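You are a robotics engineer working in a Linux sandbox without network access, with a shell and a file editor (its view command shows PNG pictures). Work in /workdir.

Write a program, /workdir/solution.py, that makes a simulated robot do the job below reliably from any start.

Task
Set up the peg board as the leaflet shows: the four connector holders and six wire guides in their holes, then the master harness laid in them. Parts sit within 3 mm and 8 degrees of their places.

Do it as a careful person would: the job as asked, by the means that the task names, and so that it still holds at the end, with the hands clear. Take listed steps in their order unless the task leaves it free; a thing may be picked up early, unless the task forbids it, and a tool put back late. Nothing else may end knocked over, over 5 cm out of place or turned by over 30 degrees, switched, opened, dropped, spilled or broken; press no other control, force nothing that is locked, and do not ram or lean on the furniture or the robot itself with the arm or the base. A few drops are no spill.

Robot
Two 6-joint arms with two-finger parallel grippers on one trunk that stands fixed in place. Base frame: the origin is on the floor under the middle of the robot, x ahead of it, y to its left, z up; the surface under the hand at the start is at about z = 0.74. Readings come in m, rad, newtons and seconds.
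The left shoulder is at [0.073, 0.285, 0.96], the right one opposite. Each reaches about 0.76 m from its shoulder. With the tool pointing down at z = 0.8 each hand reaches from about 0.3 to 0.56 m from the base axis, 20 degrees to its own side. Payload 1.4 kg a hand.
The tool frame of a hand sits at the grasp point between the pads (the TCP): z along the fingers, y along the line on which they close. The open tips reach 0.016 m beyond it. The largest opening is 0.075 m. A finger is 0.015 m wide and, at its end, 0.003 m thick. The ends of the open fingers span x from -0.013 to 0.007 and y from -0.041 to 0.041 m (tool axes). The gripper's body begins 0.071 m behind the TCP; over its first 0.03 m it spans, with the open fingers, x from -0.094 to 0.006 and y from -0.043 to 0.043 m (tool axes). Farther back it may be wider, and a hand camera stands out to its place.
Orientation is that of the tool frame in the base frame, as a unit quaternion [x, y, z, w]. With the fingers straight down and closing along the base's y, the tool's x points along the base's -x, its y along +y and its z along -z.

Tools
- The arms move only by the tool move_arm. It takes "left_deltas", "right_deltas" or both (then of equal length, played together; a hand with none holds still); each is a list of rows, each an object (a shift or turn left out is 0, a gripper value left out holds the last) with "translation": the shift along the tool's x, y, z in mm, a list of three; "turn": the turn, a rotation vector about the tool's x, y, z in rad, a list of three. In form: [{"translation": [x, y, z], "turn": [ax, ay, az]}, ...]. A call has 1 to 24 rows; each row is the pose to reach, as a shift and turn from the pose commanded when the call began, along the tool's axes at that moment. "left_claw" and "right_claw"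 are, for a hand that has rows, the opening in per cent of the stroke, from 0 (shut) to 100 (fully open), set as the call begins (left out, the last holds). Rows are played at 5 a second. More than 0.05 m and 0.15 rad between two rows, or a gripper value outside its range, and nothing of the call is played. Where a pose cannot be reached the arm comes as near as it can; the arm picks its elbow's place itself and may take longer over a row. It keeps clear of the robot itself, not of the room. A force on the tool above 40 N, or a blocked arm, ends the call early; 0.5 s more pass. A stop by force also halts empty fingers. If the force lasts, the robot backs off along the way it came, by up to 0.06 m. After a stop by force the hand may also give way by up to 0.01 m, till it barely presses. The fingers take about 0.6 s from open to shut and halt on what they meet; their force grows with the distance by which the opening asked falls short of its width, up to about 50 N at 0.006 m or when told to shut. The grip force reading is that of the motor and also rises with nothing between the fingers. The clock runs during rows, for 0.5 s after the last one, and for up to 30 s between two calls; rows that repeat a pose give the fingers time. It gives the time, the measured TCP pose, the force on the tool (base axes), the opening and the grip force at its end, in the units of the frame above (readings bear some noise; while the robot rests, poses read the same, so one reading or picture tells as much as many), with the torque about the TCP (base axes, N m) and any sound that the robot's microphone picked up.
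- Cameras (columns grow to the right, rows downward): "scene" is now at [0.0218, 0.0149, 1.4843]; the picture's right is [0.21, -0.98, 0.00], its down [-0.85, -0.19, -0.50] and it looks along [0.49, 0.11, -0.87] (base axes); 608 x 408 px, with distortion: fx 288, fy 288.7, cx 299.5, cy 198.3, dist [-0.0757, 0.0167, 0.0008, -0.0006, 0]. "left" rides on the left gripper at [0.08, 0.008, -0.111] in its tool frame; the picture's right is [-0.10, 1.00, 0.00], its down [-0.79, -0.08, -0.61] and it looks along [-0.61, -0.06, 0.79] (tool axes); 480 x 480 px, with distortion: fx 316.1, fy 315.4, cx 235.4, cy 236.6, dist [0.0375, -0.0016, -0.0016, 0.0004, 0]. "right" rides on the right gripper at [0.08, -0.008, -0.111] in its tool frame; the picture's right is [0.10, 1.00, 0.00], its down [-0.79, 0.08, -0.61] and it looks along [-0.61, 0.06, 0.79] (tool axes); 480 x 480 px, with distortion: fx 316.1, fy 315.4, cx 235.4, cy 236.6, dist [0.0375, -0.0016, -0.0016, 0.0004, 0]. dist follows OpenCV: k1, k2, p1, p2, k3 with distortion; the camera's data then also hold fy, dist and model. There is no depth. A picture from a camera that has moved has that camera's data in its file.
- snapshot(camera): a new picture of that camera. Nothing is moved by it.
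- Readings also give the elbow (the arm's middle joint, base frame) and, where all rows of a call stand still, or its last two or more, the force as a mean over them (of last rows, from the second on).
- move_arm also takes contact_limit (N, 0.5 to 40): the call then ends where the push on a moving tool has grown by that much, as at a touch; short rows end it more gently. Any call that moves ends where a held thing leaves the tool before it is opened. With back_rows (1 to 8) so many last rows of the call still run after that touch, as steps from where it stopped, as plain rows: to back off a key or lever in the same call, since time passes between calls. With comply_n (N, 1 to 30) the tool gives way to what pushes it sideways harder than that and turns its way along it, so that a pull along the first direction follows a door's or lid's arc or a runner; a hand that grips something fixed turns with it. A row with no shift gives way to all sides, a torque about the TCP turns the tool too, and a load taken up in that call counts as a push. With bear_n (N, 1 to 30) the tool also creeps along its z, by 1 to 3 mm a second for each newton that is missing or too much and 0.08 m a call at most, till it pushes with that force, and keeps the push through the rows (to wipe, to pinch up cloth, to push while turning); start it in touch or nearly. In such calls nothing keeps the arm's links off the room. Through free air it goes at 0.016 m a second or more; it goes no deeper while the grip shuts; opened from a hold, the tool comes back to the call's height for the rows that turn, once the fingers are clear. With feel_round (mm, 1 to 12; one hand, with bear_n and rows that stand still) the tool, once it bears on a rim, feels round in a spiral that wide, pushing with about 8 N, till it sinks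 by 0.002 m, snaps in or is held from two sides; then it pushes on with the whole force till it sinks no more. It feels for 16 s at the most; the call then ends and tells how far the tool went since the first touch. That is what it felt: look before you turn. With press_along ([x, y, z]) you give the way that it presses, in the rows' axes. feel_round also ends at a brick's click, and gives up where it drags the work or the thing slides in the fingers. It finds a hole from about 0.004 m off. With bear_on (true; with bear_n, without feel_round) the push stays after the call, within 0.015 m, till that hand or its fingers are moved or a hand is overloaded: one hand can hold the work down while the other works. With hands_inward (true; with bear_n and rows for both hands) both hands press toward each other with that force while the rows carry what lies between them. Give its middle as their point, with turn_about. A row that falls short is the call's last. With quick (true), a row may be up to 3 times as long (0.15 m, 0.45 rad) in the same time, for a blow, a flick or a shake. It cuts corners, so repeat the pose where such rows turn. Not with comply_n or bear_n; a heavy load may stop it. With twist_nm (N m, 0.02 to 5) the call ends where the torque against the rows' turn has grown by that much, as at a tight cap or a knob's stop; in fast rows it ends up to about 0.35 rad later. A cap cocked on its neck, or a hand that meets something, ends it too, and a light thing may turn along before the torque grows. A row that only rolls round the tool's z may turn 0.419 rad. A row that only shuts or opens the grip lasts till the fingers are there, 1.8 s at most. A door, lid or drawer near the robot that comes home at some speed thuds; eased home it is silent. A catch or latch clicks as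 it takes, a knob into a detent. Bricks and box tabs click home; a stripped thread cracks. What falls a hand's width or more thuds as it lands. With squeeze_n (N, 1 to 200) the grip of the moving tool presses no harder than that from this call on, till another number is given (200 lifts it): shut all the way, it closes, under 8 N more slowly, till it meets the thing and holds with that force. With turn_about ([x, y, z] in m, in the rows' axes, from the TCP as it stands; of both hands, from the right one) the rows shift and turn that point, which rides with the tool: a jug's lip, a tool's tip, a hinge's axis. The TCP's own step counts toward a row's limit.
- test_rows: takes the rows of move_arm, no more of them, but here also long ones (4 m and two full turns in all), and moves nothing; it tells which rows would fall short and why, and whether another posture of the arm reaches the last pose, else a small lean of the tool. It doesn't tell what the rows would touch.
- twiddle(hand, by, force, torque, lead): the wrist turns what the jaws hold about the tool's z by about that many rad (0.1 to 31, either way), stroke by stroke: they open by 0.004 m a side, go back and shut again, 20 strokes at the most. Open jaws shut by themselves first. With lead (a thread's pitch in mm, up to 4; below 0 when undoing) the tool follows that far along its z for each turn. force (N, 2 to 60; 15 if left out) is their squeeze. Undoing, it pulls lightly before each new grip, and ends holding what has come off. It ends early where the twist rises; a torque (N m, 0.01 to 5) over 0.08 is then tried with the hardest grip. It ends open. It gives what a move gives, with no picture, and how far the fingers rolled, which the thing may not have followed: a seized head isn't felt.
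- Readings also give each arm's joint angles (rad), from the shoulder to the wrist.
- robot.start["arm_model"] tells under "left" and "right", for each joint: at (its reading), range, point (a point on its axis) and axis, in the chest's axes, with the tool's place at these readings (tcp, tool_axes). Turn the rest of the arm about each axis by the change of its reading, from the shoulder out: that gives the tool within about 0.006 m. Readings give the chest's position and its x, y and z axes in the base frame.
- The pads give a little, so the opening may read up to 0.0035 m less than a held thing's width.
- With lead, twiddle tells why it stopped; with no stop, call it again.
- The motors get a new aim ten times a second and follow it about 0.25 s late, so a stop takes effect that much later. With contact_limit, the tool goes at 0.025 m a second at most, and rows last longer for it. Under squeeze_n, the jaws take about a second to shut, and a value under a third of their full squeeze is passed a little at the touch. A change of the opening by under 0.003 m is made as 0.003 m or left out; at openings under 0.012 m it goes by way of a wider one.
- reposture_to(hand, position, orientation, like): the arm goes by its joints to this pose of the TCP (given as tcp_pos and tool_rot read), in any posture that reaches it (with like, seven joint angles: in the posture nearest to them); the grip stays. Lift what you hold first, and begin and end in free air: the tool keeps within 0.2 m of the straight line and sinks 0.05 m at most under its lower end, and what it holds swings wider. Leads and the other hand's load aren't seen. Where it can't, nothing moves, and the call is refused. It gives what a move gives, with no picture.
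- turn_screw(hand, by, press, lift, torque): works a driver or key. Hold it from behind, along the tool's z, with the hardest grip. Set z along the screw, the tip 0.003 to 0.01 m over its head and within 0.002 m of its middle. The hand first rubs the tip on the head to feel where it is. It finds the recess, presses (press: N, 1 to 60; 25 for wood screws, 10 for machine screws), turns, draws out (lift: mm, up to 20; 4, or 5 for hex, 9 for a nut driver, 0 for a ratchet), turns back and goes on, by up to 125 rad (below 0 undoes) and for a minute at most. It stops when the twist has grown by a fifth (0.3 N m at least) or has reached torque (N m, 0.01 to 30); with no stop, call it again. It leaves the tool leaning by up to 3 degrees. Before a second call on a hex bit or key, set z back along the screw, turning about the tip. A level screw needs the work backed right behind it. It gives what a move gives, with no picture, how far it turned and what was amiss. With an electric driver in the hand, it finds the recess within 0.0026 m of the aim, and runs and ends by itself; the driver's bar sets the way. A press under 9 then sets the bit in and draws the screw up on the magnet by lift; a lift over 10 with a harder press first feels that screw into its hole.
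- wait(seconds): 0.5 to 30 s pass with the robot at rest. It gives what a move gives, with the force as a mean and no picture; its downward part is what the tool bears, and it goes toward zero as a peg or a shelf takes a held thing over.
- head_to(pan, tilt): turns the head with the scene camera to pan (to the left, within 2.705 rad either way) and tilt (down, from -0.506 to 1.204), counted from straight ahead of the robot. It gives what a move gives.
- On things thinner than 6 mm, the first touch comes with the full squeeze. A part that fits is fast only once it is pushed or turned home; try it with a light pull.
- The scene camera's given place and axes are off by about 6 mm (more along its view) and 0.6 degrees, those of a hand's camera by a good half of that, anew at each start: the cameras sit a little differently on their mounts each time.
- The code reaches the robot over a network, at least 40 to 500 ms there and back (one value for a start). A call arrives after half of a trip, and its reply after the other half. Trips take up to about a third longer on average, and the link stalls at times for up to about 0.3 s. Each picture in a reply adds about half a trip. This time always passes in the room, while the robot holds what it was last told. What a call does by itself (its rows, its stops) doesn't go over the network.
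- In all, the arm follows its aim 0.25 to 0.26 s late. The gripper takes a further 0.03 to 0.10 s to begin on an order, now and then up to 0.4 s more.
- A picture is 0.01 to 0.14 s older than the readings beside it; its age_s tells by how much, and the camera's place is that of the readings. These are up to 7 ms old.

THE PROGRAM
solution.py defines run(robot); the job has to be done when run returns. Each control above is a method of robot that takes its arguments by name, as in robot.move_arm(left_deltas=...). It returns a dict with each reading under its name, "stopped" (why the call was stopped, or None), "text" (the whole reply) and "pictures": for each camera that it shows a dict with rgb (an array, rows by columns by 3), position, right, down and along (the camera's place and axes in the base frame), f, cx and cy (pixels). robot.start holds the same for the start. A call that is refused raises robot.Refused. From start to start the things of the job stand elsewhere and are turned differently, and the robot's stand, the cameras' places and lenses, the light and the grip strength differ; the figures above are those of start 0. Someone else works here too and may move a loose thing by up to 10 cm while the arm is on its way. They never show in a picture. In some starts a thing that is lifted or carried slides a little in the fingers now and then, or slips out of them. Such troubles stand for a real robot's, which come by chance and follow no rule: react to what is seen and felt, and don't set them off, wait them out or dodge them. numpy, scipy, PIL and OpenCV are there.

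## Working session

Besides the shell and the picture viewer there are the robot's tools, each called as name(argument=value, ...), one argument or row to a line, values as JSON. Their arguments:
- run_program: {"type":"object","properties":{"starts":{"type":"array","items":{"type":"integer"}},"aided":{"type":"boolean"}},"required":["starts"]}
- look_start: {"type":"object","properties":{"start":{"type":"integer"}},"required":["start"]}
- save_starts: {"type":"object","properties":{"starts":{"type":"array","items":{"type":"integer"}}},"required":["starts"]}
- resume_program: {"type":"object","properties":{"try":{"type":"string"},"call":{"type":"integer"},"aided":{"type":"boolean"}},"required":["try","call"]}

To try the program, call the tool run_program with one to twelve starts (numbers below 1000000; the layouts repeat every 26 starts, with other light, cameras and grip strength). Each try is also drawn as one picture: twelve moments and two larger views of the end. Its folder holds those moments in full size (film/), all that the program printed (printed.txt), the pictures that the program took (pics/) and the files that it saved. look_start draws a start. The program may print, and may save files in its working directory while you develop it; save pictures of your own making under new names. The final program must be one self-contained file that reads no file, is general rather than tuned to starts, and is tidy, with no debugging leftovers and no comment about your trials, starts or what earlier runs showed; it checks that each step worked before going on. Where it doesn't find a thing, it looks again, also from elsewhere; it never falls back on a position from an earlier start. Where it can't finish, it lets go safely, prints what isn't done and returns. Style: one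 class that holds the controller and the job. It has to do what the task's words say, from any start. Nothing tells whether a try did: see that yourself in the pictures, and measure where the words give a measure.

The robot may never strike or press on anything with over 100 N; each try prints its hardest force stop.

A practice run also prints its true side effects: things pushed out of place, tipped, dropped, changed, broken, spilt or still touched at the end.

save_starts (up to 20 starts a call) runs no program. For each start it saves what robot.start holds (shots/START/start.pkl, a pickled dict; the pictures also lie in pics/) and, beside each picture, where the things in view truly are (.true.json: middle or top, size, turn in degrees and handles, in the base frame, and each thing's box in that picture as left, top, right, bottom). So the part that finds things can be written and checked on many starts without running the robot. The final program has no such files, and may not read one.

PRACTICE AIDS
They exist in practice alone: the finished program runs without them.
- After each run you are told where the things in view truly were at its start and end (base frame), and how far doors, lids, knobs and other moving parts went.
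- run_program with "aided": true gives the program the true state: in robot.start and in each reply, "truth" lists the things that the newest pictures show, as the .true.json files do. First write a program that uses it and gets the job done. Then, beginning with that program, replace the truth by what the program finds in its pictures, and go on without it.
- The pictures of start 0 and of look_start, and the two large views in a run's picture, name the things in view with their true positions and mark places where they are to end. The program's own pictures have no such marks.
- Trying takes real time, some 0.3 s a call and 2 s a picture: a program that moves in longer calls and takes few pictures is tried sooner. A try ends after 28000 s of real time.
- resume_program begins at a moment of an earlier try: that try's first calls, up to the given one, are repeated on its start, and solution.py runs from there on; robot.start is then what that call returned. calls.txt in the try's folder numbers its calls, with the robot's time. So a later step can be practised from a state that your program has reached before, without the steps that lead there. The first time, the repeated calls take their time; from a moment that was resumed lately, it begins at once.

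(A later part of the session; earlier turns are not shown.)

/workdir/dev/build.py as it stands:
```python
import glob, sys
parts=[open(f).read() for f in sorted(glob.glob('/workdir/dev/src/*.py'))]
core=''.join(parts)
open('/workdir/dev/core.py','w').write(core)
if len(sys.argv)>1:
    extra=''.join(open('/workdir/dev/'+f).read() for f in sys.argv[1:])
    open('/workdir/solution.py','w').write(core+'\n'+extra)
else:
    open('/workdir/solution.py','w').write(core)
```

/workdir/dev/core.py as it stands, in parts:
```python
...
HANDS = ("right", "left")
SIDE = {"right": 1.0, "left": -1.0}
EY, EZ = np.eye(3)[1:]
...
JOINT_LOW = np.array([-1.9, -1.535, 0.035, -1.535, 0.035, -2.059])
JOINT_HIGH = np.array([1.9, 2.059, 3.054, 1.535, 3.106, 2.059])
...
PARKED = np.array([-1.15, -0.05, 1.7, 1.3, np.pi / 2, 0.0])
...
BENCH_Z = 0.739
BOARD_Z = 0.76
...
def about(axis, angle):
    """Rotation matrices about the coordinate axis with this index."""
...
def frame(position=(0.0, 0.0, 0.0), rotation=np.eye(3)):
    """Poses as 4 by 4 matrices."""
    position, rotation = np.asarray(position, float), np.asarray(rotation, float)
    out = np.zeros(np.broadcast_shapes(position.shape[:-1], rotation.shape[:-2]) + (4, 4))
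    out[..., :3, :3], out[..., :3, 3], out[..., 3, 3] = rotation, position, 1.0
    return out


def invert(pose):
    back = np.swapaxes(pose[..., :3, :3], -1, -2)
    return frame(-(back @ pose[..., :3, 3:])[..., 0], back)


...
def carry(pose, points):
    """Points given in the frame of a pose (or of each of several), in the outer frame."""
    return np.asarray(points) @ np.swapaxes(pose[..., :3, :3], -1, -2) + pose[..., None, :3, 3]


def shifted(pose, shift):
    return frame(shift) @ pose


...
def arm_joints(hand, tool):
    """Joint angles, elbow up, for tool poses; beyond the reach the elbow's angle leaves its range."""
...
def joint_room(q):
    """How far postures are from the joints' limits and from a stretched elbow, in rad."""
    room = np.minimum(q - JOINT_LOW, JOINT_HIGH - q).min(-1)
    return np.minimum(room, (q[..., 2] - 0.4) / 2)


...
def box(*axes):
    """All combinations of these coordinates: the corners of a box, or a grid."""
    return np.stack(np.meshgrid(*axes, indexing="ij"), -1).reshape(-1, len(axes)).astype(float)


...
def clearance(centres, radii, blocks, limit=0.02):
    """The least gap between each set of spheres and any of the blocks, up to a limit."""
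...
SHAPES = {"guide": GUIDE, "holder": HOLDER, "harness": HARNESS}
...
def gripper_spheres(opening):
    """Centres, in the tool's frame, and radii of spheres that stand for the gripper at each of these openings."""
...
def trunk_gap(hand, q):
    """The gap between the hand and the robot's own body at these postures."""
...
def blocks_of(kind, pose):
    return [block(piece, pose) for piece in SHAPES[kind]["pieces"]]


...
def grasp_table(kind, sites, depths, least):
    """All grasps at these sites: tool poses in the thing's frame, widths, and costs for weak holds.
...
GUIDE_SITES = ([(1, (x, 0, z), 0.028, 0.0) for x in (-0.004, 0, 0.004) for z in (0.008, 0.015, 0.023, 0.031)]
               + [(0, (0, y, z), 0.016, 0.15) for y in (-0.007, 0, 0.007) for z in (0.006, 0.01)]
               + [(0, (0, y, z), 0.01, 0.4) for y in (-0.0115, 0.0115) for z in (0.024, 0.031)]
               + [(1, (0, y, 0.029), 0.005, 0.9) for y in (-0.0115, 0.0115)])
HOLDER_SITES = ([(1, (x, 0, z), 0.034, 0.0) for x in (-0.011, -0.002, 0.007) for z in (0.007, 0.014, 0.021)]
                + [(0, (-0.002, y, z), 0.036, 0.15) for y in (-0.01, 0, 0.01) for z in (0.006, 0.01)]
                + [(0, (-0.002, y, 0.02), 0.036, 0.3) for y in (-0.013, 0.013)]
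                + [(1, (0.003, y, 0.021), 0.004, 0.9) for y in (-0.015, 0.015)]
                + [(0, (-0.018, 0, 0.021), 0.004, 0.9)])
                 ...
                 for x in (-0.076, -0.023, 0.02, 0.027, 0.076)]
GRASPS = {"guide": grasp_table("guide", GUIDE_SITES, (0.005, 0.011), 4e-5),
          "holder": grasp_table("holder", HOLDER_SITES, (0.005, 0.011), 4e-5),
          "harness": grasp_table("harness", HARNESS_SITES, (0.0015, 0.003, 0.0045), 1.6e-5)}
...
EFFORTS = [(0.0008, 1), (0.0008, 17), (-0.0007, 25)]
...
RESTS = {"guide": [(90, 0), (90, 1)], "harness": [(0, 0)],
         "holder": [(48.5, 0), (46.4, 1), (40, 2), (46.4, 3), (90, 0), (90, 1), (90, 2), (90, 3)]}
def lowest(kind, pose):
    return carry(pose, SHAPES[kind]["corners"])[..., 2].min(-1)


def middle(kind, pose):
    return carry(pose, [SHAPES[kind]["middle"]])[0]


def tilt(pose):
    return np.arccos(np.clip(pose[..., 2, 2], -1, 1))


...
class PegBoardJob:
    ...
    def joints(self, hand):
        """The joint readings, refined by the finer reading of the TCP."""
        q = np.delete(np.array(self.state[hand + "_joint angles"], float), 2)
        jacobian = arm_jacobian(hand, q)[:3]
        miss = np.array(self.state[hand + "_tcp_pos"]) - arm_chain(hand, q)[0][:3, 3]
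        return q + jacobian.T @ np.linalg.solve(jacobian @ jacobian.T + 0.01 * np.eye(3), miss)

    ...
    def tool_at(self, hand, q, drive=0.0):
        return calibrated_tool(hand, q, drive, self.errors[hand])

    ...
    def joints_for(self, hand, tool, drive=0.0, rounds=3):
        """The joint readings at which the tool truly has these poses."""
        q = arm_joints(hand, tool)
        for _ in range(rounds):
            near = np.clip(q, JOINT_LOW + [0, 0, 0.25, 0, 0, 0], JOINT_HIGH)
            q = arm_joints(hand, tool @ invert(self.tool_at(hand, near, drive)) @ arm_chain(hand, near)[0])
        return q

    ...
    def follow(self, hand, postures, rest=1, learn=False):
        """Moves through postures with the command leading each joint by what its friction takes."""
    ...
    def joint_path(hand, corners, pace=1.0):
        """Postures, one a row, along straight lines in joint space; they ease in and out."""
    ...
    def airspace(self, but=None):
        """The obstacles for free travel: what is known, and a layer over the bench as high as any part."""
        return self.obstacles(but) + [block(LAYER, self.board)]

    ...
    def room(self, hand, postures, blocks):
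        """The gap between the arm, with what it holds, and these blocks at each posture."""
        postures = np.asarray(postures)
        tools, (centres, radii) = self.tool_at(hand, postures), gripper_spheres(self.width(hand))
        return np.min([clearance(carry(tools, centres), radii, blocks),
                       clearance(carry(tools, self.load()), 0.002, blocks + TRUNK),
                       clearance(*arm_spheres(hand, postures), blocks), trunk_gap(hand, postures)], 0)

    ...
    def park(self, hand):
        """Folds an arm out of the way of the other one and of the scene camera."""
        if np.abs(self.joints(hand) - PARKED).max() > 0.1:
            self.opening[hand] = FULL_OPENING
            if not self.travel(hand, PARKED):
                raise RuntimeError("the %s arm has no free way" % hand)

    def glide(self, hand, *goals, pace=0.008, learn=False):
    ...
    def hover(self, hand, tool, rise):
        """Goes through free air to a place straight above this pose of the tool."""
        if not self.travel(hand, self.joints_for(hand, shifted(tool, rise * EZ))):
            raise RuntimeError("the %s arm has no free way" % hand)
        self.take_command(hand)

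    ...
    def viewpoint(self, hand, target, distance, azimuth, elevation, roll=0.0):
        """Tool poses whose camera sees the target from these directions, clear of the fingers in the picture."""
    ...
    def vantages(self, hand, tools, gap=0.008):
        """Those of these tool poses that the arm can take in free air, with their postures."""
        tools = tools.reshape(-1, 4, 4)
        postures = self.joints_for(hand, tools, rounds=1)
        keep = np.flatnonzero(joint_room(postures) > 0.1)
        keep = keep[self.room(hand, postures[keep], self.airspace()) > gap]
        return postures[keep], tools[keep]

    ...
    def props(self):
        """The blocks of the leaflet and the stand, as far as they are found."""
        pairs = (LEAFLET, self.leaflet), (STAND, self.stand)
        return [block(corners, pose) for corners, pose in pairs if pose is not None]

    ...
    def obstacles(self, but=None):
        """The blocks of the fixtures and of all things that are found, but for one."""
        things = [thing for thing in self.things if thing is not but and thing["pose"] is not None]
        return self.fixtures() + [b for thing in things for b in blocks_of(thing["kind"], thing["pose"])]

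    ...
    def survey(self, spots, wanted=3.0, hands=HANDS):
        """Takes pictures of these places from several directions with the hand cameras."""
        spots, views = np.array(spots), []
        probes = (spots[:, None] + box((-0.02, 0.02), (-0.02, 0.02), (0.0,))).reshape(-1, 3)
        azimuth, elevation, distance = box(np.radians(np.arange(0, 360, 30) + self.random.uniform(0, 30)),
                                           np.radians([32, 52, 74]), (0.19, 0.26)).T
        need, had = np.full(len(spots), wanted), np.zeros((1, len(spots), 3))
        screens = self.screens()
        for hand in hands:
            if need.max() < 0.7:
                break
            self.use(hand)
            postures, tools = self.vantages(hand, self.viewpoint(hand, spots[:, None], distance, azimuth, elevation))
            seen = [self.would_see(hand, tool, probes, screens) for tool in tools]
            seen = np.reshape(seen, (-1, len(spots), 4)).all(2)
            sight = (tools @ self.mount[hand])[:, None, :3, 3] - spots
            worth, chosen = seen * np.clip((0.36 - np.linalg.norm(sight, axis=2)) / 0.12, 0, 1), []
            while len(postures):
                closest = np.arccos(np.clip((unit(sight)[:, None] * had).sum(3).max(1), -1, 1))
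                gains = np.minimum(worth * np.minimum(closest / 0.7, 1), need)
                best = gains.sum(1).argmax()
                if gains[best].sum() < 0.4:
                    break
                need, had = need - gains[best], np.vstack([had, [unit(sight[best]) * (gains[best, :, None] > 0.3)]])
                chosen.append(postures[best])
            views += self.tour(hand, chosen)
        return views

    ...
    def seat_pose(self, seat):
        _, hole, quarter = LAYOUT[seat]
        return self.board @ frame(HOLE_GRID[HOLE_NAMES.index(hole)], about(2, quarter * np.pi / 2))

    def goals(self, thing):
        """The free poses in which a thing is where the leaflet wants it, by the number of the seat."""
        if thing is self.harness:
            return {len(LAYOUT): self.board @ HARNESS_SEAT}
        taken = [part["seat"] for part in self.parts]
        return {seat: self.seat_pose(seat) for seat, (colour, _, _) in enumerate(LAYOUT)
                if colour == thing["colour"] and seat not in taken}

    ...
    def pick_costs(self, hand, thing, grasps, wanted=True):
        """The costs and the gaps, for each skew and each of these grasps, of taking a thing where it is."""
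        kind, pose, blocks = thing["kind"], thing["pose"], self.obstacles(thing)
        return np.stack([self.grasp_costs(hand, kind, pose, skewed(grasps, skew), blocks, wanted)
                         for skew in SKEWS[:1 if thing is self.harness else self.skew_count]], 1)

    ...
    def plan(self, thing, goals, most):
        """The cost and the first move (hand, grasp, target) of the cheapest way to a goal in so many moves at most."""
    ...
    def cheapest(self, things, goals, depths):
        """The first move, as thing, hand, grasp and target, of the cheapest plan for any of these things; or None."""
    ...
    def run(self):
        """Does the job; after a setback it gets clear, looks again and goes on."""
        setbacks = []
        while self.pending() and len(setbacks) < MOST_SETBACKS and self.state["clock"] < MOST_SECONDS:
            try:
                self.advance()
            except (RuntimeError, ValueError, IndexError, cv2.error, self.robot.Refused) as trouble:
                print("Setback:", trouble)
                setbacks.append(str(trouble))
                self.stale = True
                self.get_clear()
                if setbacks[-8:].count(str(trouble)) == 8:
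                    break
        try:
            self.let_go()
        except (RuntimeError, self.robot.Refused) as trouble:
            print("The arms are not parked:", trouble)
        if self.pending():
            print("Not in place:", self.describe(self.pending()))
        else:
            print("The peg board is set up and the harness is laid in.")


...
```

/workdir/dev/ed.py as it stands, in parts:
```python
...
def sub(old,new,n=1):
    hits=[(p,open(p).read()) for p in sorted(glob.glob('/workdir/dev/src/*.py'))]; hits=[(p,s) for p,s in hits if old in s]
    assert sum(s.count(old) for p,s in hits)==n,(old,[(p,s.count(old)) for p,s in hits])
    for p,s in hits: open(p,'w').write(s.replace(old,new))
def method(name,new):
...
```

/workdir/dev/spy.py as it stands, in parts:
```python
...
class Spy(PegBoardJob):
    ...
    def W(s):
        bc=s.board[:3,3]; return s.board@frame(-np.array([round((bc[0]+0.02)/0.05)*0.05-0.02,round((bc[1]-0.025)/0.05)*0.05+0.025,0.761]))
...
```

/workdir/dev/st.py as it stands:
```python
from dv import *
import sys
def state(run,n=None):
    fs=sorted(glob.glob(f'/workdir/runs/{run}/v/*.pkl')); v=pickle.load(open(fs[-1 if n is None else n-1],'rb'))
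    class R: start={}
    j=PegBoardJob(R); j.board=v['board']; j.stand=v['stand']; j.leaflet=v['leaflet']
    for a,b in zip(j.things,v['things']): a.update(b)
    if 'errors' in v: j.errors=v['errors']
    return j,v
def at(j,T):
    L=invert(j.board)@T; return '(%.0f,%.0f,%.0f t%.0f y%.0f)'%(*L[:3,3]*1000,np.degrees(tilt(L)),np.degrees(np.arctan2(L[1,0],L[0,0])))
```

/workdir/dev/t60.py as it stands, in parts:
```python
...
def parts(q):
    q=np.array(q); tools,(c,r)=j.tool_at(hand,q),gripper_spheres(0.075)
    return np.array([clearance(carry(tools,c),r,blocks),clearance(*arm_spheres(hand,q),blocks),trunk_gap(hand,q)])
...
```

```bash
cd /workdir/dev; export OMP_NUM_THREADS=1 OPENBLAS_NUM_THREADS=1; cat > t61.py <<'E'
from st import *
import time
np.set_printoptions(precision=3,suppress=True,linewidth=200)
for n in (45,105):
  j,v=state('023_start23',n); t=j.things[6]; j.state={'right_width':0.075,'left_width':0.075}
  print(invert(j.board)@t['pose'], at(j,j.stand))
  G=GRASPS['guide']
  for eff in EFFORTS+[(-0.002,25)]:
    j.least_room,j.skew_count=eff
    c=j.pick_costs('right',t,G)[0]; print(n,eff,np.isfinite(c).sum(1),np.isfinite(c.min(0)).sum(), c.min())
    t0=time.time(); print('  plan',[ (round(r[0],1),r[1] and (r[1][0],r[1][1],at(j,r[1][2]))) for r in [j.plan(t,list(j.goals(t).values()),m) for m in (1,3)]],time.time()-t0)
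  # why
  blocks=j.obstacles(t); tools=t['pose']@G['pose']
  fa=(tools[:,2,2]<-0.4)&(np.abs(tools[:,2,1])<0.6); print('above',fa.sum())
  q=arm_joints('right',tools); jr=joint_room(q)>0.05; print('joint',(fa&jr).sum())
  c,r=gripper_spheres(G['width']+0.008); fr=clearance(carry(tools,c),r,blocks+blocks_of('guide',t['pose']),0.005); print('finger',(fa&(fr>0.0008)).sum(),(fa&(fr>0.0008)&jr).sum())
  tg=trunk_gap('right',q); print('trunk',(fa&(tg>0.007)).sum(),(fa&(fr>0.0008)&jr&(tg>0.007)).sum())
  for k in np.flatnonzero(fa&(fr>-0.001)):
    if joint_room(q[k])>-0.1: print(k,'w',G['width'][k],'lean %.0f'%(180-np.degrees(tilt(tools[k]))),tools[k,:3,2],tools[k,:3,0],'fr %.1f'%(1000*fr[k]),'jr %.2f'%joint_room(q[k]),q[k],'tg %.1f'%(1000*tg[k]))
E
python3 t61.py | cut -c1-220 | head -120
```

```text
[[-0.     0.164 -0.987 -0.114]
 [-0.002 -0.987 -0.164 -0.204]
 [-1.     0.001  0.001 -0.013]
 [ 0.     0.     0.     1.   ]] (6,-305,-0 t0 y0)
45 (0.0008, 1) [0] 0 inf
  plan [(inf, None), (inf, None)] 0.04904508590698242
45 (0.0008, 17) [0 0 0 0 0 0 0 0 0 0 0 0 0 0 0 0 0] 0 inf
  plan [(inf, None), (inf, None)] 0.8033764362335205
45 (-0.0007, 25) [0 0 0 0 0 0 0 0 0 0 0 0 0 0 0 0 0 0 0 0 0 0 0 0 0] 0 inf
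  plan [(inf, None), (inf, None)] 1.430950403213501
45 (-0.002, 25) [0 0 0 0 0 0 0 0 0 0 0 0 0 0 0 0 0 0 0 0 0 0 0 0 0] 0 inf
  plan [(inf, None), (inf, None)] 1.4364917278289795
above 904
joint 319
finger 0 0
trunk 321 0
310 w 0.028 lean 7 [ 0.128  0.021 -0.992] [-0.977 -0.171 -0.13 ] fr -0.6 jr 0.44 [-0.136  0.198  2.618  0.201  1.533 -0.307] tg -27.5
312 w 0.028 lean 0 [-0.    -0.002 -1.   ] [-0.985 -0.173  0.001] fr -0.5 jr 0.56 [-0.106  0.303  2.49   0.349  1.572 -0.279] tg -13.2
3909 w 0.005 lean 0 [-0.    -0.002 -1.   ] [-0.985 -0.173  0.001] fr -0.6 jr 0.49 [-0.074  0.276  2.562  0.304  1.572 -0.247] tg -19.1
[[-0.     0.164 -0.987 -0.114]
 [-0.002 -0.987 -0.164 -0.204]
 [-1.     0.001  0.001 -0.013]
 [ 0.     0.     0.     1.   ]] (6,-305,-0 t0 y0)
105 (0.0008, 1) [0] 0 inf
  plan [(inf, None), (inf, None)] 0.05999898910522461
105 (0.0008, 17) [0 0 0 0 0 0 0 0 0 0 0 0 0 0 0 0 0] 0 inf
  plan [(inf, None), (inf, None)] 0.8872067928314209
105 (-0.0007, 25) [0 0 0 0 0 0 0 0 0 0 0 0 0 0 0 0 0 0 0 0 0 0 0 0 0] 0 inf
  plan [(inf, None), (inf, None)] 1.3455781936645508
105 (-0.002, 25) [0 0 0 0 0 0 0 0 0 0 0 0 0 0 0 0 0 0 0 0 0 0 0 0 0] 0 inf
  plan [(inf, None), (inf, None)] 1.337202548980713
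above 904
joint 319
finger 6 1
trunk 321 0
310 w 0.028 lean 7 [ 0.128  0.021 -0.992] [-0.977 -0.171 -0.13 ] fr -0.9 jr 0.44 [-0.136  0.198  2.618  0.201  1.533 -0.307] tg -27.5
3902 w 0.005 lean 30 [ 0.492  0.085 -0.866] [-0.853 -0.15  -0.499] fr 0.0 jr -0.01 [-0.248 -0.043  3.061 -0.361  1.366 -0.371] tg -58.2
3904 w 0.005 lean 22 [ 0.377  0.065 -0.924] [-0.91  -0.16  -0.382] fr 0.6 jr 0.11 [-0.186 -0.005  2.94  -0.162  1.437 -0.335] tg -62.2
3906 w 0.005 lean 15 [ 0.255  0.043 -0.966] [-0.952 -0.167 -0.258] fr 1.0 jr 0.24 [-0.139  0.072  2.816  0.005  1.493 -0.303] tg -46.0
3908 w 0.005 lean 7 [ 0.128  0.021 -0.992] [-0.977 -0.171 -0.13 ] fr 0.0 jr 0.36 [-0.102  0.168  2.69   0.158  1.537 -0.274] tg -31.5
```

View /workdir/runs/023_start23/v/0110.png

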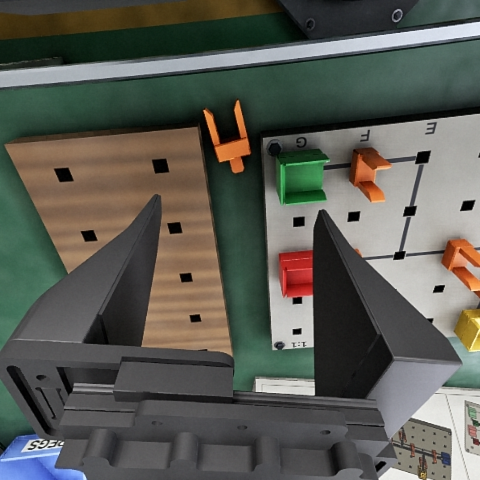

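```bash
cd /workdir/dev; cat bench.py | head -80; cat ed.py; cat dv.py; ls ../shots | head -40 | tr '\n' ' '
```

```text
from ds import *
import rp
from multiprocessing import Pool
FIXED=True
def one(c):
    j,v=load(c); rng=np.random.default_rng(c['id']); out=[]
    for i in [i for i in c['ok'] if c['held'] in(None,i)][:4]:
        p=j.parts[i]; T=p['pose']; m=middle(p['kind'],T); ax=frame(m); lean=0.002 if tilt(T)<0.02 and c['held']!=i else 0.025
        st=ax@nudge(rng.normal(size=6)*np.r_[lean/2,lean/2,0.02,[0.0012]*3])@invert(ax)@T
        pose,share=j.refit(p,st,[v],ax,(lean,lean,0.04,0.003,0.003,0.003))
        e=middle(p['kind'],pose)-m; d=unit(m-v['pose'][:3,3]); vis=len(edge_points(SHAPES[p['kind']],T,v,j.screens(m,p))[0])
        out.append((c['run'],c['id'],i,p['colour'],c['held']==i,e@d*1000,np.linalg.norm(np.cross(e,d))*1000,share,vis,pose,v['fixed']))
    return out
def bench(runs,step=1):
    C=[c for r in runs for c in cases(r)][::step]
    with Pool(2) as P: R=[x for o in P.map(one,C,8) for x in o]
    R=[r for r in R if r[8]>40 and (r[10] or not FIXED)]
    for name,sel in [(k,[r for r in R if r[3]==k]) for k in COLOURS]+[('held',[r for r in R if r[4]]),('all',R)]:
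        d=np.array([r[5] for r in sel]); s=np.array([r[7] for r in sel])
        print('%-7s n%4d depth mean %.2f sd %.2f p95 %.1f max %.1f | share med %.2f p5 %.2f min %.2f'%(name,len(d),d.mean(),d.std(),np.percentile(abs(d),95),abs(d).max(),np.median(s),np.percentile(s,5),s.min()))
    pickle.dump((C,R),open('/tmp/R.pkl','wb')); return C,R
def show(C,sel,cols=6):
    ims=[[],[]]
    for r in sel:
        c=[c for c in C if (c['run'],c['id'])==r[:2]][0]; j,v=load(c); p=j.parts[r[2]]; h=int(v['f']*0.038/np.linalg.norm(p['pose'][:3,3]-v['pose'][:3,3]))
        a=[cv2.resize(rp.overlay(p['kind'],r[9],u,3,h),(300,300),interpolation=cv2.INTER_AREA) for u in(v,dict(v,rgb=np.dstack([v['maps'][p['colour']]//2]*3)))]
        cv2.putText(a[1],'%s %d d%.1f s%.2f'%(r[0][1:].replace('start',''),r[1],r[5],r[7]),(3,14),0,0.5,(0,255,255),1); ims[0].append(a[0]); ims[1].append(a[1])
    montage([i for k in range(0,len(sel),cols) for row in ims for i in row[k:k+cols]],cols)
if __name__=='__main__':
    C,R=bench(sys.argv[1:] or RUNS); show(C,sorted(R,key=lambda r:-abs(r[5]))[:6]+sorted(R,key=lambda r:r[7])[:6])
import glob
def sub(old,new,n=1):
    hits=[(p,open(p).read()) for p in sorted(glob.glob('/workdir/dev/src/*.py'))]; hits=[(p,s) for p,s in hits if old in s]
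    assert sum(s.count(old) for p,s in hits)==n,(old,[(p,s.count(old)) for p,s in hits])
    for p,s in hits: open(p,'w').write(s.replace(old,new))
def method(name,new):
    import re
    for p in sorted(glob.glob('/workdir/dev/src/*.py')):
        s=open(p).read(); m=re.search(r'^( *)def %s\('%name,s,re.M)
        if m:
            ind=m.group(1); e=re.search(r'\n\n+(?= {0,%d}\S)'%len(ind),s[m.end():]); end=m.end()+e.start()+1 if e else len(s)
            open(p,'w').write(s[:m.start()]+new.strip('\n')+'\n'+s[end:]); return
    raise KeyError(name)
import pickle, glob, numpy as np, cv2
from core import *
np.set_printoptions(precision=4, suppress=True, linewidth=170)
def view(run,i):
    v=pickle.load(open(f'/workdir/runs/{run}/v/{i:04d}.pkl','rb')); v['rgb']=cv2.imread(f'/workdir/runs/{run}/v/{i:04d}.png')[:,:,::-1].copy(); return v
def nviews(run): return len(glob.glob(f'/workdir/runs/{run}/v/*.pkl'))
def montage(ims,cols,path='/tmp/a.png',scale=1):
    ims=[cv2.resize(i,None,fx=scale,fy=scale,interpolation=cv2.INTER_CUBIC if scale>1 else cv2.INTER_AREA) if scale!=1 else i for i in ims]
    h=max(i.shape[0] for i in ims); w=max(i.shape[1] for i in ims)
    W=np.zeros((h*((len(ims)+cols-1)//cols),w*cols,3),np.uint8)
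    for k,i in enumerate(ims):
        if i.ndim==2: i=np.dstack([i]*3)
        W[k//cols*h:k//cols*h+i.shape[0],k%cols*w:k%cols*w+i.shape[1]]=i
    cv2.imwrite(path,W[:,:,::-1])
def rect(v,T,o,eu,ev,ur,vr,res,grid=0.01,gamma=1.0,lab=2):
    """rectify onto the plane o+u*eu+v*ev (in frame T)"""
    us=np.arange(ur[0],ur[1],res); vs=np.arange(vr[0],vr[1],res)
    P=np.asarray(o)+us[None,:,None]*np.asarray(eu)+vs[:,None,None]*np.asarray(ev)
    px=pixels_of(v,carry(T,P.reshape(-1,3))).reshape(len(vs),len(us),2)
    im=cv2.remap(v['rgb'],px.astype(np.float32),None,cv2.INTER_CUBIC)
    im=(255*(im/255.)**gamma).astype(np.uint8)
    if grid:
        ov=im.copy()
        for k in range(int(np.ceil(ur[0]/grid)),int(ur[1]/grid)+1):
            x=int(round((k*grid-ur[0])/res)); cv2.line(ov,(x,0),(x,len(vs)),(0,255,255) if k%5 else (255,0,255),1)
        for k in range(int(np.ceil(vr[0]/grid)),int(vr[1]/grid)+1):
            y=int(round((k*grid-vr[0])/res)); cv2.line(ov,(0,y),(len(us),y),(0,255,255) if k%5 else (255,0,255),1)
        im=cv2.addWeighted(im,0.7,ov,0.3,0)
        for k in range(int(np.ceil(ur[0]/grid)),int(ur[1]/grid)+1):
            if k%lab==0: cv2.putText(im,'%.0f'%(k*grid*1000),(int((k*grid-ur[0])/res)-8,12),0,0.36,(255,255,0),1)
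        for k in range(int(np.ceil(vr[0]/grid)),int(vr[1]/grid)+1):
            if k%lab==0: cv2.putText(im,'%.0f'%(k*grid*1000),(0,int((k*grid-vr[0])/res)+4),0,0.36,(255,255,0),1)
    return im
def recal(run):
    V=[view(run,i) for i in range(1,nviews(run)+1)]
    class R: start={}
    j=PegBoardJob(R); j.board=V[-1]['board']
    for h in HANDS:
        vs=[v for v in V if v['camera']==h and v['fixed']]
        if not vs: continue
        for v in vs: j.fix_on_board(v)
        j.find_fingertips(h,[v for v in vs if v['width']>0.074][:10])
        for _ in range(2): j.calibrate(h)
    for v in V:
        h=v['camera']
        if h in HANDS:
            if not v['fixed']: v['pose']=j.tool_at(h,v['q'],v['drive'])@j.mount[h]
            v['tool']=v['pose']@invert(j.mount[h])
    return j,[None]+V
0 1 10 11 12 13 14 15 16 17 18 19 2 28 29 3 30 31 32 33 4 5 54 55 6 7 8 9 
```

```bash
cd /workdir/dev; export OMP_NUM_THREADS=1 OPENBLAS_NUM_THREADS=1; cp -r src src_old7; cat > t62.py <<'E'
from st import *
import os,time,sys
from multiprocessing import Pool
def first(run):
    for n in range(30,90):
        try: j,v=state(run,n)
        except IndexError: return
        if all(p['pose'] is not None for p in j.parts): j.state={'right_width':0.075,'left_width':0.075}; return j
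runs=sorted(os.path.basename(r) for r in glob.glob('/workdir/runs/019_*')+glob.glob('/workdir/runs/021_*'))+['023_start23']
def one(seed):
    rng=np.random.default_rng(seed); run=runs[seed%len(runs)]; j=first(run)
    if j is None: return
    kind='guide' if seed%3 else 'holder'; t=j.parts[4 if kind=='guide' else rng.integers(4)]
    seated=range(4) if kind=='guide' else []
    if kind=='guide' and rng.random()<0.5: seated=[0,1,2,3,5,6,7,8,9]
    for i in seated: j.parts[i].update(pose=j.seat_pose(i),seat=i)
    blocks=j.obstacles(t)[1:]
    for _ in range(500):
        p=np.array([rng.uniform(0.21,0.62),rng.uniform(-0.62,-0.15),0])
        tl,side=RESTS[kind][rng.integers(len(RESTS[kind]))] if rng.random()<0.8 else (0,0)
        R=about(2,rng.uniform(0,7))@about(1,np.radians(tl))@about(2,-side*np.pi/2)
        T=frame(p-R@SHAPES[kind]['middle']*[1,1,0],R); T=shifted(T,(BENCH_Z-lowest(kind,T))*EZ)
        if clearance(carry(T,SHAPES[kind]['edges'][:,0]),0.0,blocks)>0.0003: break
    t['pose']=T; t0=time.time()
    for e,eff in enumerate(EFFORTS):
        j.least_room,j.skew_count=eff
        m=j.cheapest([t],lambda t:list(j.goals(t).values()),(1,3))
        if m: break
    else: e=-1
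    picks=sum(np.isfinite(j.pick_costs(h,t,GRASPS[kind])[0].min(0)).sum() for h in HANDS) if e<0 else -1
    return seed,run,kind,(tl,side),at(j,T),np.round(middle(kind,T),3).tolist(),len(seated),e,picks,round(time.time()-t0,1),m and (m[2],round(GRASPS[kind]['width'][m[2]]*1000),at(j,m[3]))
if __name__=='__main__':
    seeds=eval(sys.argv[1])
    with Pool(2) as P: R=[r for r in P.map(one,seeds,1) if r]
    import collections
    print(collections.Counter(r[7] for r in R),'mean time',np.mean([r[9] for r in R]))
    for r in R:
        if r[7]<0 or len(R)<40: print(*r)
    print([r[0] for r in R if r[7]<0])
E
time timeout 560 python3 t62.py "range(200)"
```

```text
Counter({0: 177, 1: 19, -1: 3, 2: 1}) mean time 1.6905000000000001
60 019_start6 holder (90, 0) (-38,-596,-5 t90 y-159) [0.387, -0.568, 0.757] 0 -1 0 2.4 None
194 021_start44 guide (90, 0) (135,-427,-13 t90 y-107) [0.61, -0.568, 0.747] 4 -1 0 1.0 None
197 021_start53 guide (90, 0) (223,-496,-13 t90 y51) [0.613, -0.61, 0.747] 4 -1 0 0.9 None
[60, 194, 197]
real	2m56.517s
user	5m36.418s
sys	0m4.049s
```

```bash
cd /workdir/dev; export OMP_NUM_THREADS=1 OPENBLAS_NUM_THREADS=1; python3 - <<'E'
s=open('t62.py').read()
s=s.replace("p=np.array([rng.uniform(0.21,0.62),rng.uniform(-0.62,-0.15),0])","p=np.array([rng.uniform(0.21,0.62),rng.uniform(-0.62,-0.15),0]) if seed<1000 else np.array([rng.uniform(0.205,0.3),rng.uniform(-0.45,-0.15),0]) if seed<2000 else j.board[:3,3]*[1,1,0]+[rng.uniform(-0.15,0.15),rng.uniform(-0.23,-0.18),0]")
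open('t62.py','w').write(s)
E
time timeout 570 python3 t62.py "list(range(1000,1090))+list(range(2000,2060))"
```

```text
Counter({0: 125, 1: 15, 2: 7, -1: 3}) mean time 2.04
1028 019_start15 guide (90, 1) (-165,-150,-7 t90 y-176) [0.217, -0.245, 0.753] 4 -1 0 2.9 None
1046 021_start52 guide (90, 0) (-143,-179,-13 t90 y115) [0.221, -0.184, 0.747] 9 -1 0 5.5 None
1057 019_start19 guide (90, 0) (-147,-187,-13 t90 y99) [0.238, -0.292, 0.747] 9 -1 0 4.8 None
[1028, 1046, 1057]
real	2m43.596s
user	5m7.512s
sys	0m2.915s
```

```bash
cd /workdir/dev; export OMP_NUM_THREADS=1 OPENBLAS_NUM_THREADS=1; python3 - <<'E'
from ed import *
sub('''GRASPS = {"guide": grasp_table("guide", GUIDE_SITES, (0.005, 0.011), 4e-5),
          "holder": grasp_table("holder", HOLDER_SITES, (0.005, 0.011), 4e-5),''','''PEG_SITES = [(axis, (0, 0, z), 0.01, 2.0) for axis in (0, 1) for z in (-0.0085, -0.011)]
GRASPS = {"guide": grasp_table("guide", GUIDE_SITES + PEG_SITES, (0.005, 0.011), 4e-5),
          "holder": grasp_table("holder", HOLDER_SITES + PEG_SITES, (0.005, 0.011), 4e-5),''')
E
python3 build.py spy.py; python3 -c "
from core import *
print({k:len(g['pose']) for k,g in GRASPS.items()},[(g['cost']>=2).sum() for g in GRASPS.values()])"; python3 t62.py "[60,194,197,1028,1046,1057]"; python3 t61.py | grep -A1 "^45\|^105" | cut -c1-200
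```

```text
{'guide': 4306, 'holder': 3538, 'harness': 1080} [np.int64(246), np.int64(232), np.int64(0)]
Counter({-1: 3, 1: 2, 2: 1}) mean time 5.166666666666667
60 019_start6 holder (90, 0) (-38,-596,-5 t90 y-159) [0.387, -0.568, 0.757] 0 1 -1 7.3 (np.int64(3508), 10, '(-20,-130,16 t90 y135)')
194 021_start44 guide (90, 0) (135,-427,-13 t90 y-107) [0.61, -0.568, 0.747] 4 -1 0 1.1 None
197 021_start53 guide (90, 0) (223,-496,-13 t90 y51) [0.613, -0.61, 0.747] 4 -1 0 0.9 None
1028 019_start15 guide (90, 1) (-165,-150,-7 t90 y-176) [0.217, -0.245, 0.753] 4 1 -1 6.7 (np.int64(4174), 10, '(-65,85,14 t90 y135)')
1046 021_start52 guide (90, 0) (-143,-179,-13 t90 y115) [0.221, -0.184, 0.747] 9 -1 0 6.5 None
1057 019_start19 guide (90, 0) (-147,-187,-13 t90 y99) [0.238, -0.292, 0.747] 9 2 -1 8.5 (np.int64(4279), 10, '(75,-61,8 t90 y-90)')
[194, 197, 1046]
45 (0.0008, 1) [0] 0 inf
  plan [(inf, None), (inf, None)] 0.05823087692260742
45 (0.0008, 17) [0 0 0 0 0 0 0 0 0 0 0 0 0 0 0 0 0] 0 inf
  plan [(inf, None), (inf, None)] 0.9310009479522705
45 (-0.0007, 25) [3 0 0 0 1 0 0 0 0 0 0 0 0 0 0 0 0 0 0 0 0 0 0 0 0] 3 4.673174116516548
  plan [(inf, None), (np.float64(12.0), ('right', np.int64(4277), '(-25,-111,8 t90 y-90)'))] 8.263158798217773
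45 (-0.002, 25) [3 0 2 1 2 3 3 0 0 0 0 0 1 0 1 0 0 0 0 0 0 0 0 0 0] 4 4.673174116516548
  plan [(inf, None), (np.float64(12.0), ('right', np.int64(4277), '(-25,-111,8 t90 y-90)'))] 9.165534973144531
--
105 (0.0008, 1) [0] 0 inf
  plan [(inf, None), (inf, None)] 0.08145618438720703
105 (0.0008, 17) [0 0 0 0 0 0 0 0 0 0 0 0 0 0 0 0 0] 0 inf
  plan [(inf, None), (inf, None)] 1.4315693378448486
105 (-0.0007, 25) [2 0 0 1 1 0 0 0 0 0 0 0 0 0 0 0 0 0 0 0 0 0 0 0 0] 2 4.673174116516548
  plan [(inf, None), (np.float64(13.8), ('right', np.int64(4277), '(75,-61,8 t90 y-90)'))] 5.323815822601318
105 (-0.002, 25) [2 0 0 1 3 4 2 0 0 0 0 0 2 0 1 0 0 0 0 0 0 0 0 0 0] 5 4.673174116516548
  plan [(inf, None), (np.float64(13.8), ('right', np.int64(4277), '(75,-61,8 t90 y-90)'))] 6.065922260284424
```

```bash
cd /workdir/dev; export OMP_NUM_THREADS=1 OPENBLAS_NUM_THREADS=1; cat > t63.py <<'E'
from st import *
np.set_printoptions(precision=3,suppress=True,linewidth=200)
j,v=state('023_start23',105); t=j.things[6]; j.state={'right_width':0.075,'left_width':0.075}
G=GRASPS['guide']; blocks=j.obstacles(t); tools=t['pose']@G['pose']; q=j.joints_for('right',tools)
fa=(tools[:,2,2]<-0.4)&(np.abs(tools[:,2,1])<0.6)&(G['cost']>=2)&(joint_room(q)>0)
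c,r=gripper_spheres(G['width']+0.008)
for k in np.flatnonzero(fa):
    f=lambda b:1000*clearance(carry(tools[k],c[k]),r,b,0.005)
    print(k,'tip',carry(invert(t['pose'])@tools[k],[[0,0,0.0155]])[0]*1000,'z',tools[k,:3,2],'bench %.1f board %.1f stand %.1f self %.1f all %.1f'%(f(blocks[:1]),f(blocks[1:2]),f(j.props()),f(blocks_of('guide',t['pose'])),f(blocks)),'jr %.2f'%joint_room(q[k]),'tg %.1f'%(1000*trunk_gap('right',q[k])),'cost %.1f'%G['cost'][k])
E
python3 t63.py
```

```text
4202 tip [ 4.83   0.    -9.794] z [ 0.255  0.043 -0.966] bench 1.2 board 3.3 stand 5.0 self -1.6 all 1.2 jr 0.32 tg -32.9 cost 2.1
4203 tip [ 10.625  -0.    -11.347] z [ 0.255  0.043 -0.966] bench -4.6 board 1.9 stand 5.0 self -1.8 all -4.6 jr 0.32 tg -31.4 cost 2.1
4204 tip [ 4.957  0.    -9.153] z [ 0.128  0.021 -0.992] bench 2.0 board 2.8 stand 5.0 self -0.4 all 2.0 jr 0.45 tg -19.7 cost 2.2
4205 tip [10.906 -0.    -9.936] z [ 0.128  0.021 -0.992] bench -3.9 board 0.4 stand 5.0 self -0.5 all -3.9 jr 0.44 tg -19.0 cost 2.2
4206 tip [ 5.   0.  -8.5] z [-0.    -0.002 -1.   ] bench 2.9 board 2.0 stand 5.0 self 0.7 all 1.9 jr 0.58 tg -5.0 cost 2.2
4207 tip [11.  -0.  -8.5] z [-0.    -0.002 -1.   ] bench -3.1 board 0.2 stand 5.0 self 0.5 all -3.1 jr 0.57 tg -5.0 cost 2.2
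4208 tip [ 4.957  0.    -7.847] z [-0.129 -0.024 -0.991] bench 1.9 board -0.1 stand 5.0 self 0.4 all -0.1 jr 0.71 tg 11.7 cost 2.2
4209 tip [10.906  0.    -7.064] z [-0.129 -0.024 -0.991] bench -4.1 board -1.3 stand 5.0 self 0.1 all -4.1 jr 0.70 tg 10.2 cost 2.2
4210 tip [ 4.83   0.    -7.206] z [-0.255 -0.046 -0.966] bench 1.0 board -0.4 stand 5.0 self -0.1 all -2.1 jr 0.84 tg 20.0 cost 2.2
4211 tip [10.625 -0.    -5.653] z [-0.255 -0.046 -0.966] bench -4.8 board -3.4 stand 5.0 self -0.6 all -4.8 jr 0.83 tg 20.0 cost 2.1
4212 tip [ 4.619  0.    -6.587] z [-0.377 -0.067 -0.924] bench 0.2 board -3.9 stand 5.0 self -0.4 all -8.4 jr 0.81 tg 20.0 cost 2.2
4213 tip [ 4.33  0.   -6.  ] z [-0.493 -0.088 -0.866] bench -0.5 board -9.0 stand 5.0 self -0.6 all -9.0 jr 0.67 tg 20.0 cost 2.2
4214 tip [ 3.967  0.    -5.456] z [-0.6   -0.106 -0.793] bench -2.7 board -23.7 stand 1.8 self -0.6 all -23.7 jr 0.53 tg 20.0 cost 2.2
4215 tip [ 3.536  0.    -4.964] z [-0.697 -0.123 -0.707] bench -17.2 board -29.4 stand 0.2 self -0.5 all -29.4 jr 0.39 tg 20.0 cost 2.2
4216 tip [ 3.044  0.    -4.533] z [-0.782 -0.138 -0.608] bench -21.3 board -40.7 stand -2.7 self -0.2 all -40.7 jr 0.25 tg 20.0 cost 2.2
4217 tip [ 2.5   0.   -4.17] z [-0.853 -0.15  -0.499] bench -31.3 board -31.7 stand -2.7 self 0.2 all -31.7 jr 0.10 tg 20.0 cost 2.3
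4267 tip [  4.33   0.   -13.5 ] z [ 0.492  0.085 -0.866] bench 0.0 board 4.5 stand 5.0 self -0.8 all 0.0 jr 0.08 tg -51.2 cost 2.2
4268 tip [  9.526   0.    -16.5  ] z [ 0.492  0.085 -0.866] bench -5.2 board 2.8 stand 5.0 self -0.9 all -5.2 jr 0.08 tg -48.3 cost 2.2
4269 tip [  4.619   0.    -12.913] z [ 0.377  0.065 -0.924] bench 0.6 board 4.0 stand 5.0 self -0.1 all 0.6 jr 0.20 tg -41.8 cost 2.3
4270 tip [ 10.163   0.    -15.21 ] z [ 0.377  0.065 -0.924] bench -5.0 board 2.4 stand 5.0 self -0.2 all -5.0 jr 0.20 tg -39.5 cost 2.3
4271 tip [  4.83   -0.    -12.294] z [ 0.255  0.043 -0.966] bench 1.2 board 2.9 stand 5.0 self 0.8 all 1.2 jr 0.33 tg -30.4 cost 2.3
4272 tip [ 10.625   0.    -13.847] z [ 0.255  0.043 -0.966] bench -4.6 board 1.5 stand 5.0 self 0.6 all -4.6 jr 0.33 tg -28.9 cost 2.3
4273 tip [  4.957   0.    -11.653] z [ 0.128  0.021 -0.992] bench 2.0 board 2.4 stand 5.0 self 1.9 all 2.0 jr 0.46 tg -17.2 cost 2.3
4274 tip [ 10.906   0.    -12.436] z [ 0.128  0.021 -0.992] bench -4.0 board -0.0 stand 5.0 self 1.7 all -4.0 jr 0.45 tg -16.5 cost 2.3
4275 tip [  5.  -0. -11.] z [-0.    -0.002 -1.   ] bench 2.9 board 1.9 stand 5.0 self 3.2 all 1.5 jr 0.59 tg -2.5 cost 2.3
4276 tip [ 11.   0. -11.] z [-0.    -0.002 -1.   ] bench -3.1 board -0.2 stand 5.0 self 3.0 all -3.1 jr 0.58 tg -2.6 cost 2.3
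4277 tip [  4.957  -0.    -10.347] z [-0.129 -0.024 -0.991] bench 1.9 board -0.5 stand 5.0 self 2.9 all -0.5 jr 0.72 tg 14.1 cost 2.3
4278 tip [10.906 -0.    -9.564] z [-0.129 -0.024 -0.991] bench -4.1 board -1.3 stand 5.0 self 2.6 all -4.1 jr 0.71 tg 12.7 cost 2.3
4279 tip [ 4.83   0.    -9.706] z [-0.255 -0.046 -0.966] bench 1.0 board -0.8 stand 5.0 self 2.4 all -4.4 jr 0.85 tg 20.0 cost 2.4
4280 tip [10.625  0.    -8.153] z [-0.255 -0.046 -0.966] bench -4.8 board -3.8 stand 5.0 self 1.1 all -4.8 jr 0.84 tg 20.0 cost 2.3
4281 tip [ 4.619  0.    -9.087] z [-0.377 -0.067 -0.924] bench 0.2 board -4.1 stand 5.0 self 2.1 all -8.4 jr 0.81 tg 20.0 cost 2.4
4282 tip [10.163  0.    -6.79 ] z [-0.377 -0.067 -0.924] bench -5.4 board -5.0 stand 5.0 self -0.2 all -6.5 jr 0.83 tg 20.0 cost 2.3
4283 tip [ 4.33 -0.   -8.5 ] z [-0.493 -0.088 -0.866] bench -0.5 board -9.0 stand 5.0 self 1.9 all -11.3 jr 0.66 tg 20.0 cost 2.4
4284 tip [ 9.526  0.    -5.5  ] z [-0.493 -0.088 -0.866] bench -5.7 board -14.2 stand 5.0 self -1.1 all -14.2 jr 0.69 tg 20.0 cost 2.2
4285 tip [ 3.967 -0.    -7.956] z [-0.6   -0.106 -0.793] bench -2.7 board -23.7 stand 2.1 self 1.9 all -23.7 jr 0.52 tg 20.0 cost 2.4
4286 tip [ 8.727  0.    -4.304] z [-0.6   -0.106 -0.793] bench -7.4 board -28.4 stand 0.1 self -1.8 all -28.4 jr 0.54 tg 20.0 cost 2.2
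4287 tip [ 3.536 -0.    -7.464] z [-0.697 -0.123 -0.707] bench -17.2 board -29.4 stand 0.6 self 2.0 all -29.4 jr 0.38 tg 20.0 cost 2.5
4288 tip [ 3.044 -0.    -7.033] z [-0.782 -0.138 -0.608] bench -21.3 board -40.7 stand -2.3 self 2.3 all -40.7 jr 0.24 tg 20.0 cost 2.4
4289 tip [ 2.5   0.   -6.67] z [-0.853 -0.15  -0.499] bench -31.3 board -31.7 stand -2.3 self 2.7 all -31.7 jr 0.09 tg 20.0 cost 2.5
```

```bash
cd /workdir/dev; export OMP_NUM_THREADS=1 OPENBLAS_NUM_THREADS=1; cat > t64.py <<'E'
from st import *
import collections,time
rng=np.random.default_rng(0)
def base(j,hand,start,goal):
    routes, ends = [[start, goal]], np.array([start, goal])
    for rise in (0.04, 0.08):
        routes.append([start, *j.joints_for(hand, shifted(j.tool_at(hand, ends), rise * EZ), rounds=1), goal])
    for rise in (0.12, 0.25):
        routes.append([start, *(ends - [0, rise, 0, 0, 0, 0]), goal])
    for route in (routes[0], routes[1], routes[3]):
        half = len(route) // 2
        routes.append(route[:half] + [np.r_[q[0], PARKED[1:5], q[5]] for q in (start, goal)] + route[half:])
    return routes
def extra(j,hand,start,goal):
    ends=np.array([start,goal]); out=[]
    for size in (0.3,0.6):
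        for d in np.vstack([-np.eye(6),np.eye(6)]):
            out.append([start,*np.clip(ends+size*d,JOINT_LOW+0.1,JOINT_HIGH-0.1),goal])
    return out
C=collections.Counter(); W=collections.Counter()
for run,n in (('023_start24',None),('023_start23',45),('019_start6',45),('019_start15',45)):
    j,v=state(run,n); j.state={'right_width':0.075,'left_width':0.075}; blocks=j.airspace()
    for hand in HANDS:
        spots=np.c_[rng.uniform(0.2,0.62,12),-SIDE[hand]*rng.uniform(-0.1,0.6,12),np.full(12,0.764)]
        az,el,di=box(np.radians(np.arange(0,360,30)),np.radians([32,52,74]),(0.19,0.26)).T
        P,_=j.vantages(hand,j.viewpoint(hand,spots[:,None],di,az,el))
        for k in range(120):
            s=P[rng.integers(len(P))]; g=PARKED if k%2 else P[rng.integers(len(P))]
            least=min(0.015,*j.room(hand,[s,g],blocks))-0.003
            def gap(r): return j.room(hand,j.joint_path(hand,r,0.4),blocks).min() if joint_room(np.array(r[1:])).min()>0 else -1
            gs=[]
            for r in base(j,hand,s,g):
                gs.append(gap(r))
                if gs[-1]>=least: break
            if gs[-1]>=least: C[k%2,'base']+=1; continue
            ge=np.array([gap(r) for r in extra(j,hand,s,g)])
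            for i in np.flatnonzero(ge>=least): W[int(i)]+=1
            C[k%2,'extra' if ge.max()>=least else 'none', 'low ok' if max(gs)>=min(0.003,least) else 'low extra' if ge.max()>0.003 else 'no low']+=1
for k in sorted(C): print(k,C[k])
print(sorted(W.items()))
E
time python3 t64.py
```

```text
(0, 'base') 480
(1, 'base') 480
[]
real	0m13.721s
user	0m12.629s
sys	0m0.832s
```

```bash
cd /workdir/dev; export OMP_NUM_THREADS=1 OPENBLAS_NUM_THREADS=1; python3 - <<'E'
s=open('t64.py').read()
s=s.replace("        for k in range(120):","""        targets = carry(j.board, box((-0.03,), (-0.1, 0.0, 0.1), (0.0,)))
        az,el,di,ro = box(np.radians(np.arange(-150, 151, 30)), np.radians([32, 50, 68, 82]),(0.22, 0.29, 0.36), (-0.45, 0.0, 0.45)).T
        P,_=j.vantages(hand,j.viewpoint(hand, targets[:, None], di, az, el, roll=ro),0.019)
        for k in range(500):""").replace("s=P[rng.integers(len(P))]; g","s=P[(k//2)%len(P)] if k%2 else P[rng.integers(len(P))]; g")
open('t65.py','w').write(s)
E
time python3 t65.py
```

```text
(0, 'base') 1993
(0, 'extra', 'low extra') 2
(0, 'extra', 'low ok') 4
(0, 'none', 'low ok') 1
(1, 'base') 2000
[(0, 5), (2, 4), (3, 4), (5, 1), (10, 2), (11, 1), (12, 4), (14, 1), (15, 1), (17, 1), (22, 2), (23, 2)]
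real	0m31.201s
user	0m29.920s
sys	0m0.919s
```

```bash
cd /workdir/dev; export OMP_NUM_THREADS=1 OPENBLAS_NUM_THREADS=1; python3 - <<'E'
from ed import *
method('travel','''
    def routes(self, hand, start, goal):
        """Ways from one posture to another, as the postures at their corners, the plainest first."""
        routes, ends = [[start, goal]], np.array([start, goal])
        for rise in (0.04, 0.08):
            routes.append([start, *self.joints_for(hand, shifted(self.tool_at(hand, ends), rise * EZ), rounds=1), goal])
        for rise in (0.12, 0.25):
            routes.append([start, *(ends - [0, rise, 0, 0, 0, 0]), goal])
        for route in (routes[0], routes[1], routes[3]):
            half = len(route) // 2
            routes.append(route[:half] + [np.r_[q[0], PARKED[1:5], q[5]] for q in (start, goal)] + route[half:])
        for swerve in 0.3 * np.vstack([-np.eye(6), np.eye(6)]):
            routes.append([start, *np.clip(ends + swerve, JOINT_LOW + 0.1, JOINT_HIGH - 0.1), goal])
        return [route for route in routes if joint_room(np.array(route[1:])).min() > 0]

    def travel(self, hand, goal, margin=0.015):
        """Goes to a posture through free air; tells whether there was a way."""
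        start, blocks = self.joints(hand), self.airspace(self.held and self.held["thing"])
        least = min(margin, *self.room(hand, [start, goal], blocks)) - 0.003
        for route in self.routes(hand, start, goal):
            if self.room(hand, self.joint_path(hand, route, 0.4), blocks).min() >= least:
                if self.follow(hand, self.joint_path(hand, route), rest=2):
                    raise RuntimeError("the %s arm was stopped on its way" % hand)
                return True
        return False

    def reach(self, hand, goal):
        """Goes to a posture that the job needs, by a narrow way if there is no other."""
        if not self.travel(hand, goal) and not self.travel(hand, goal, 0.006):
            raise RuntimeError("the %s arm has no free way" % hand)
''')
sub('''            if not self.travel(hand, PARKED):
                raise RuntimeError("the %s arm has no free way" % hand)
''','''            self.reach(hand, PARKED)
''')
sub('''        if not self.travel(hand, self.joints_for(hand, shifted(tool, rise * EZ))):
            raise RuntimeError("the %s arm has no free way" % hand)
''','''        self.reach(hand, self.joints_for(hand, shifted(tool, rise * EZ)))
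''')
sub('''        probes = (spots[:, None] + box((-0.02, 0.02), (-0.02, 0.02), (0.0,))).reshape(-1, 3)
''','''        probes = (spots[:, None] + box((-0.02, 0.02), (-0.02, 0.02), (0.0,))).reshape(-1, 3)
        probes[:, 2] = np.maximum(probes[:, 2], BOARD_Z + 0.004)
''')
sub('''                if setbacks[-8:].count(str(trouble)) == 8:
''','''                if setbacks[-16:].count(str(trouble)) == 8:
''') if 0 else None
E
python3 build.py spy.py; cat > t66.py <<'E'
from st import *
j,v=state('023_start24'); j.state={'right_width':0.075}; blocks=j.airspace()
print([round(1000*j.room('right',j.joint_path('right',r,0.4),blocks).min(),1) for r in j.routes('right',v['q'],PARKED)])
E
python3 t66.py
```

```text
[np.float64(8.9), np.float64(6.8), np.float64(2.7), np.float64(-5.9), np.float64(5.4), np.float64(5.5), np.float64(6.0), np.float64(9.2), np.float64(-9.4), np.float64(17.2), np.float64(20.0), np.float64(9.2), np.float64(-13.1), np.float64(-14.9), np.float64(-9.6), np.float64(-43.6), np.float64(-23.0), np.float64(8.4), np.float64(20.0)]
```

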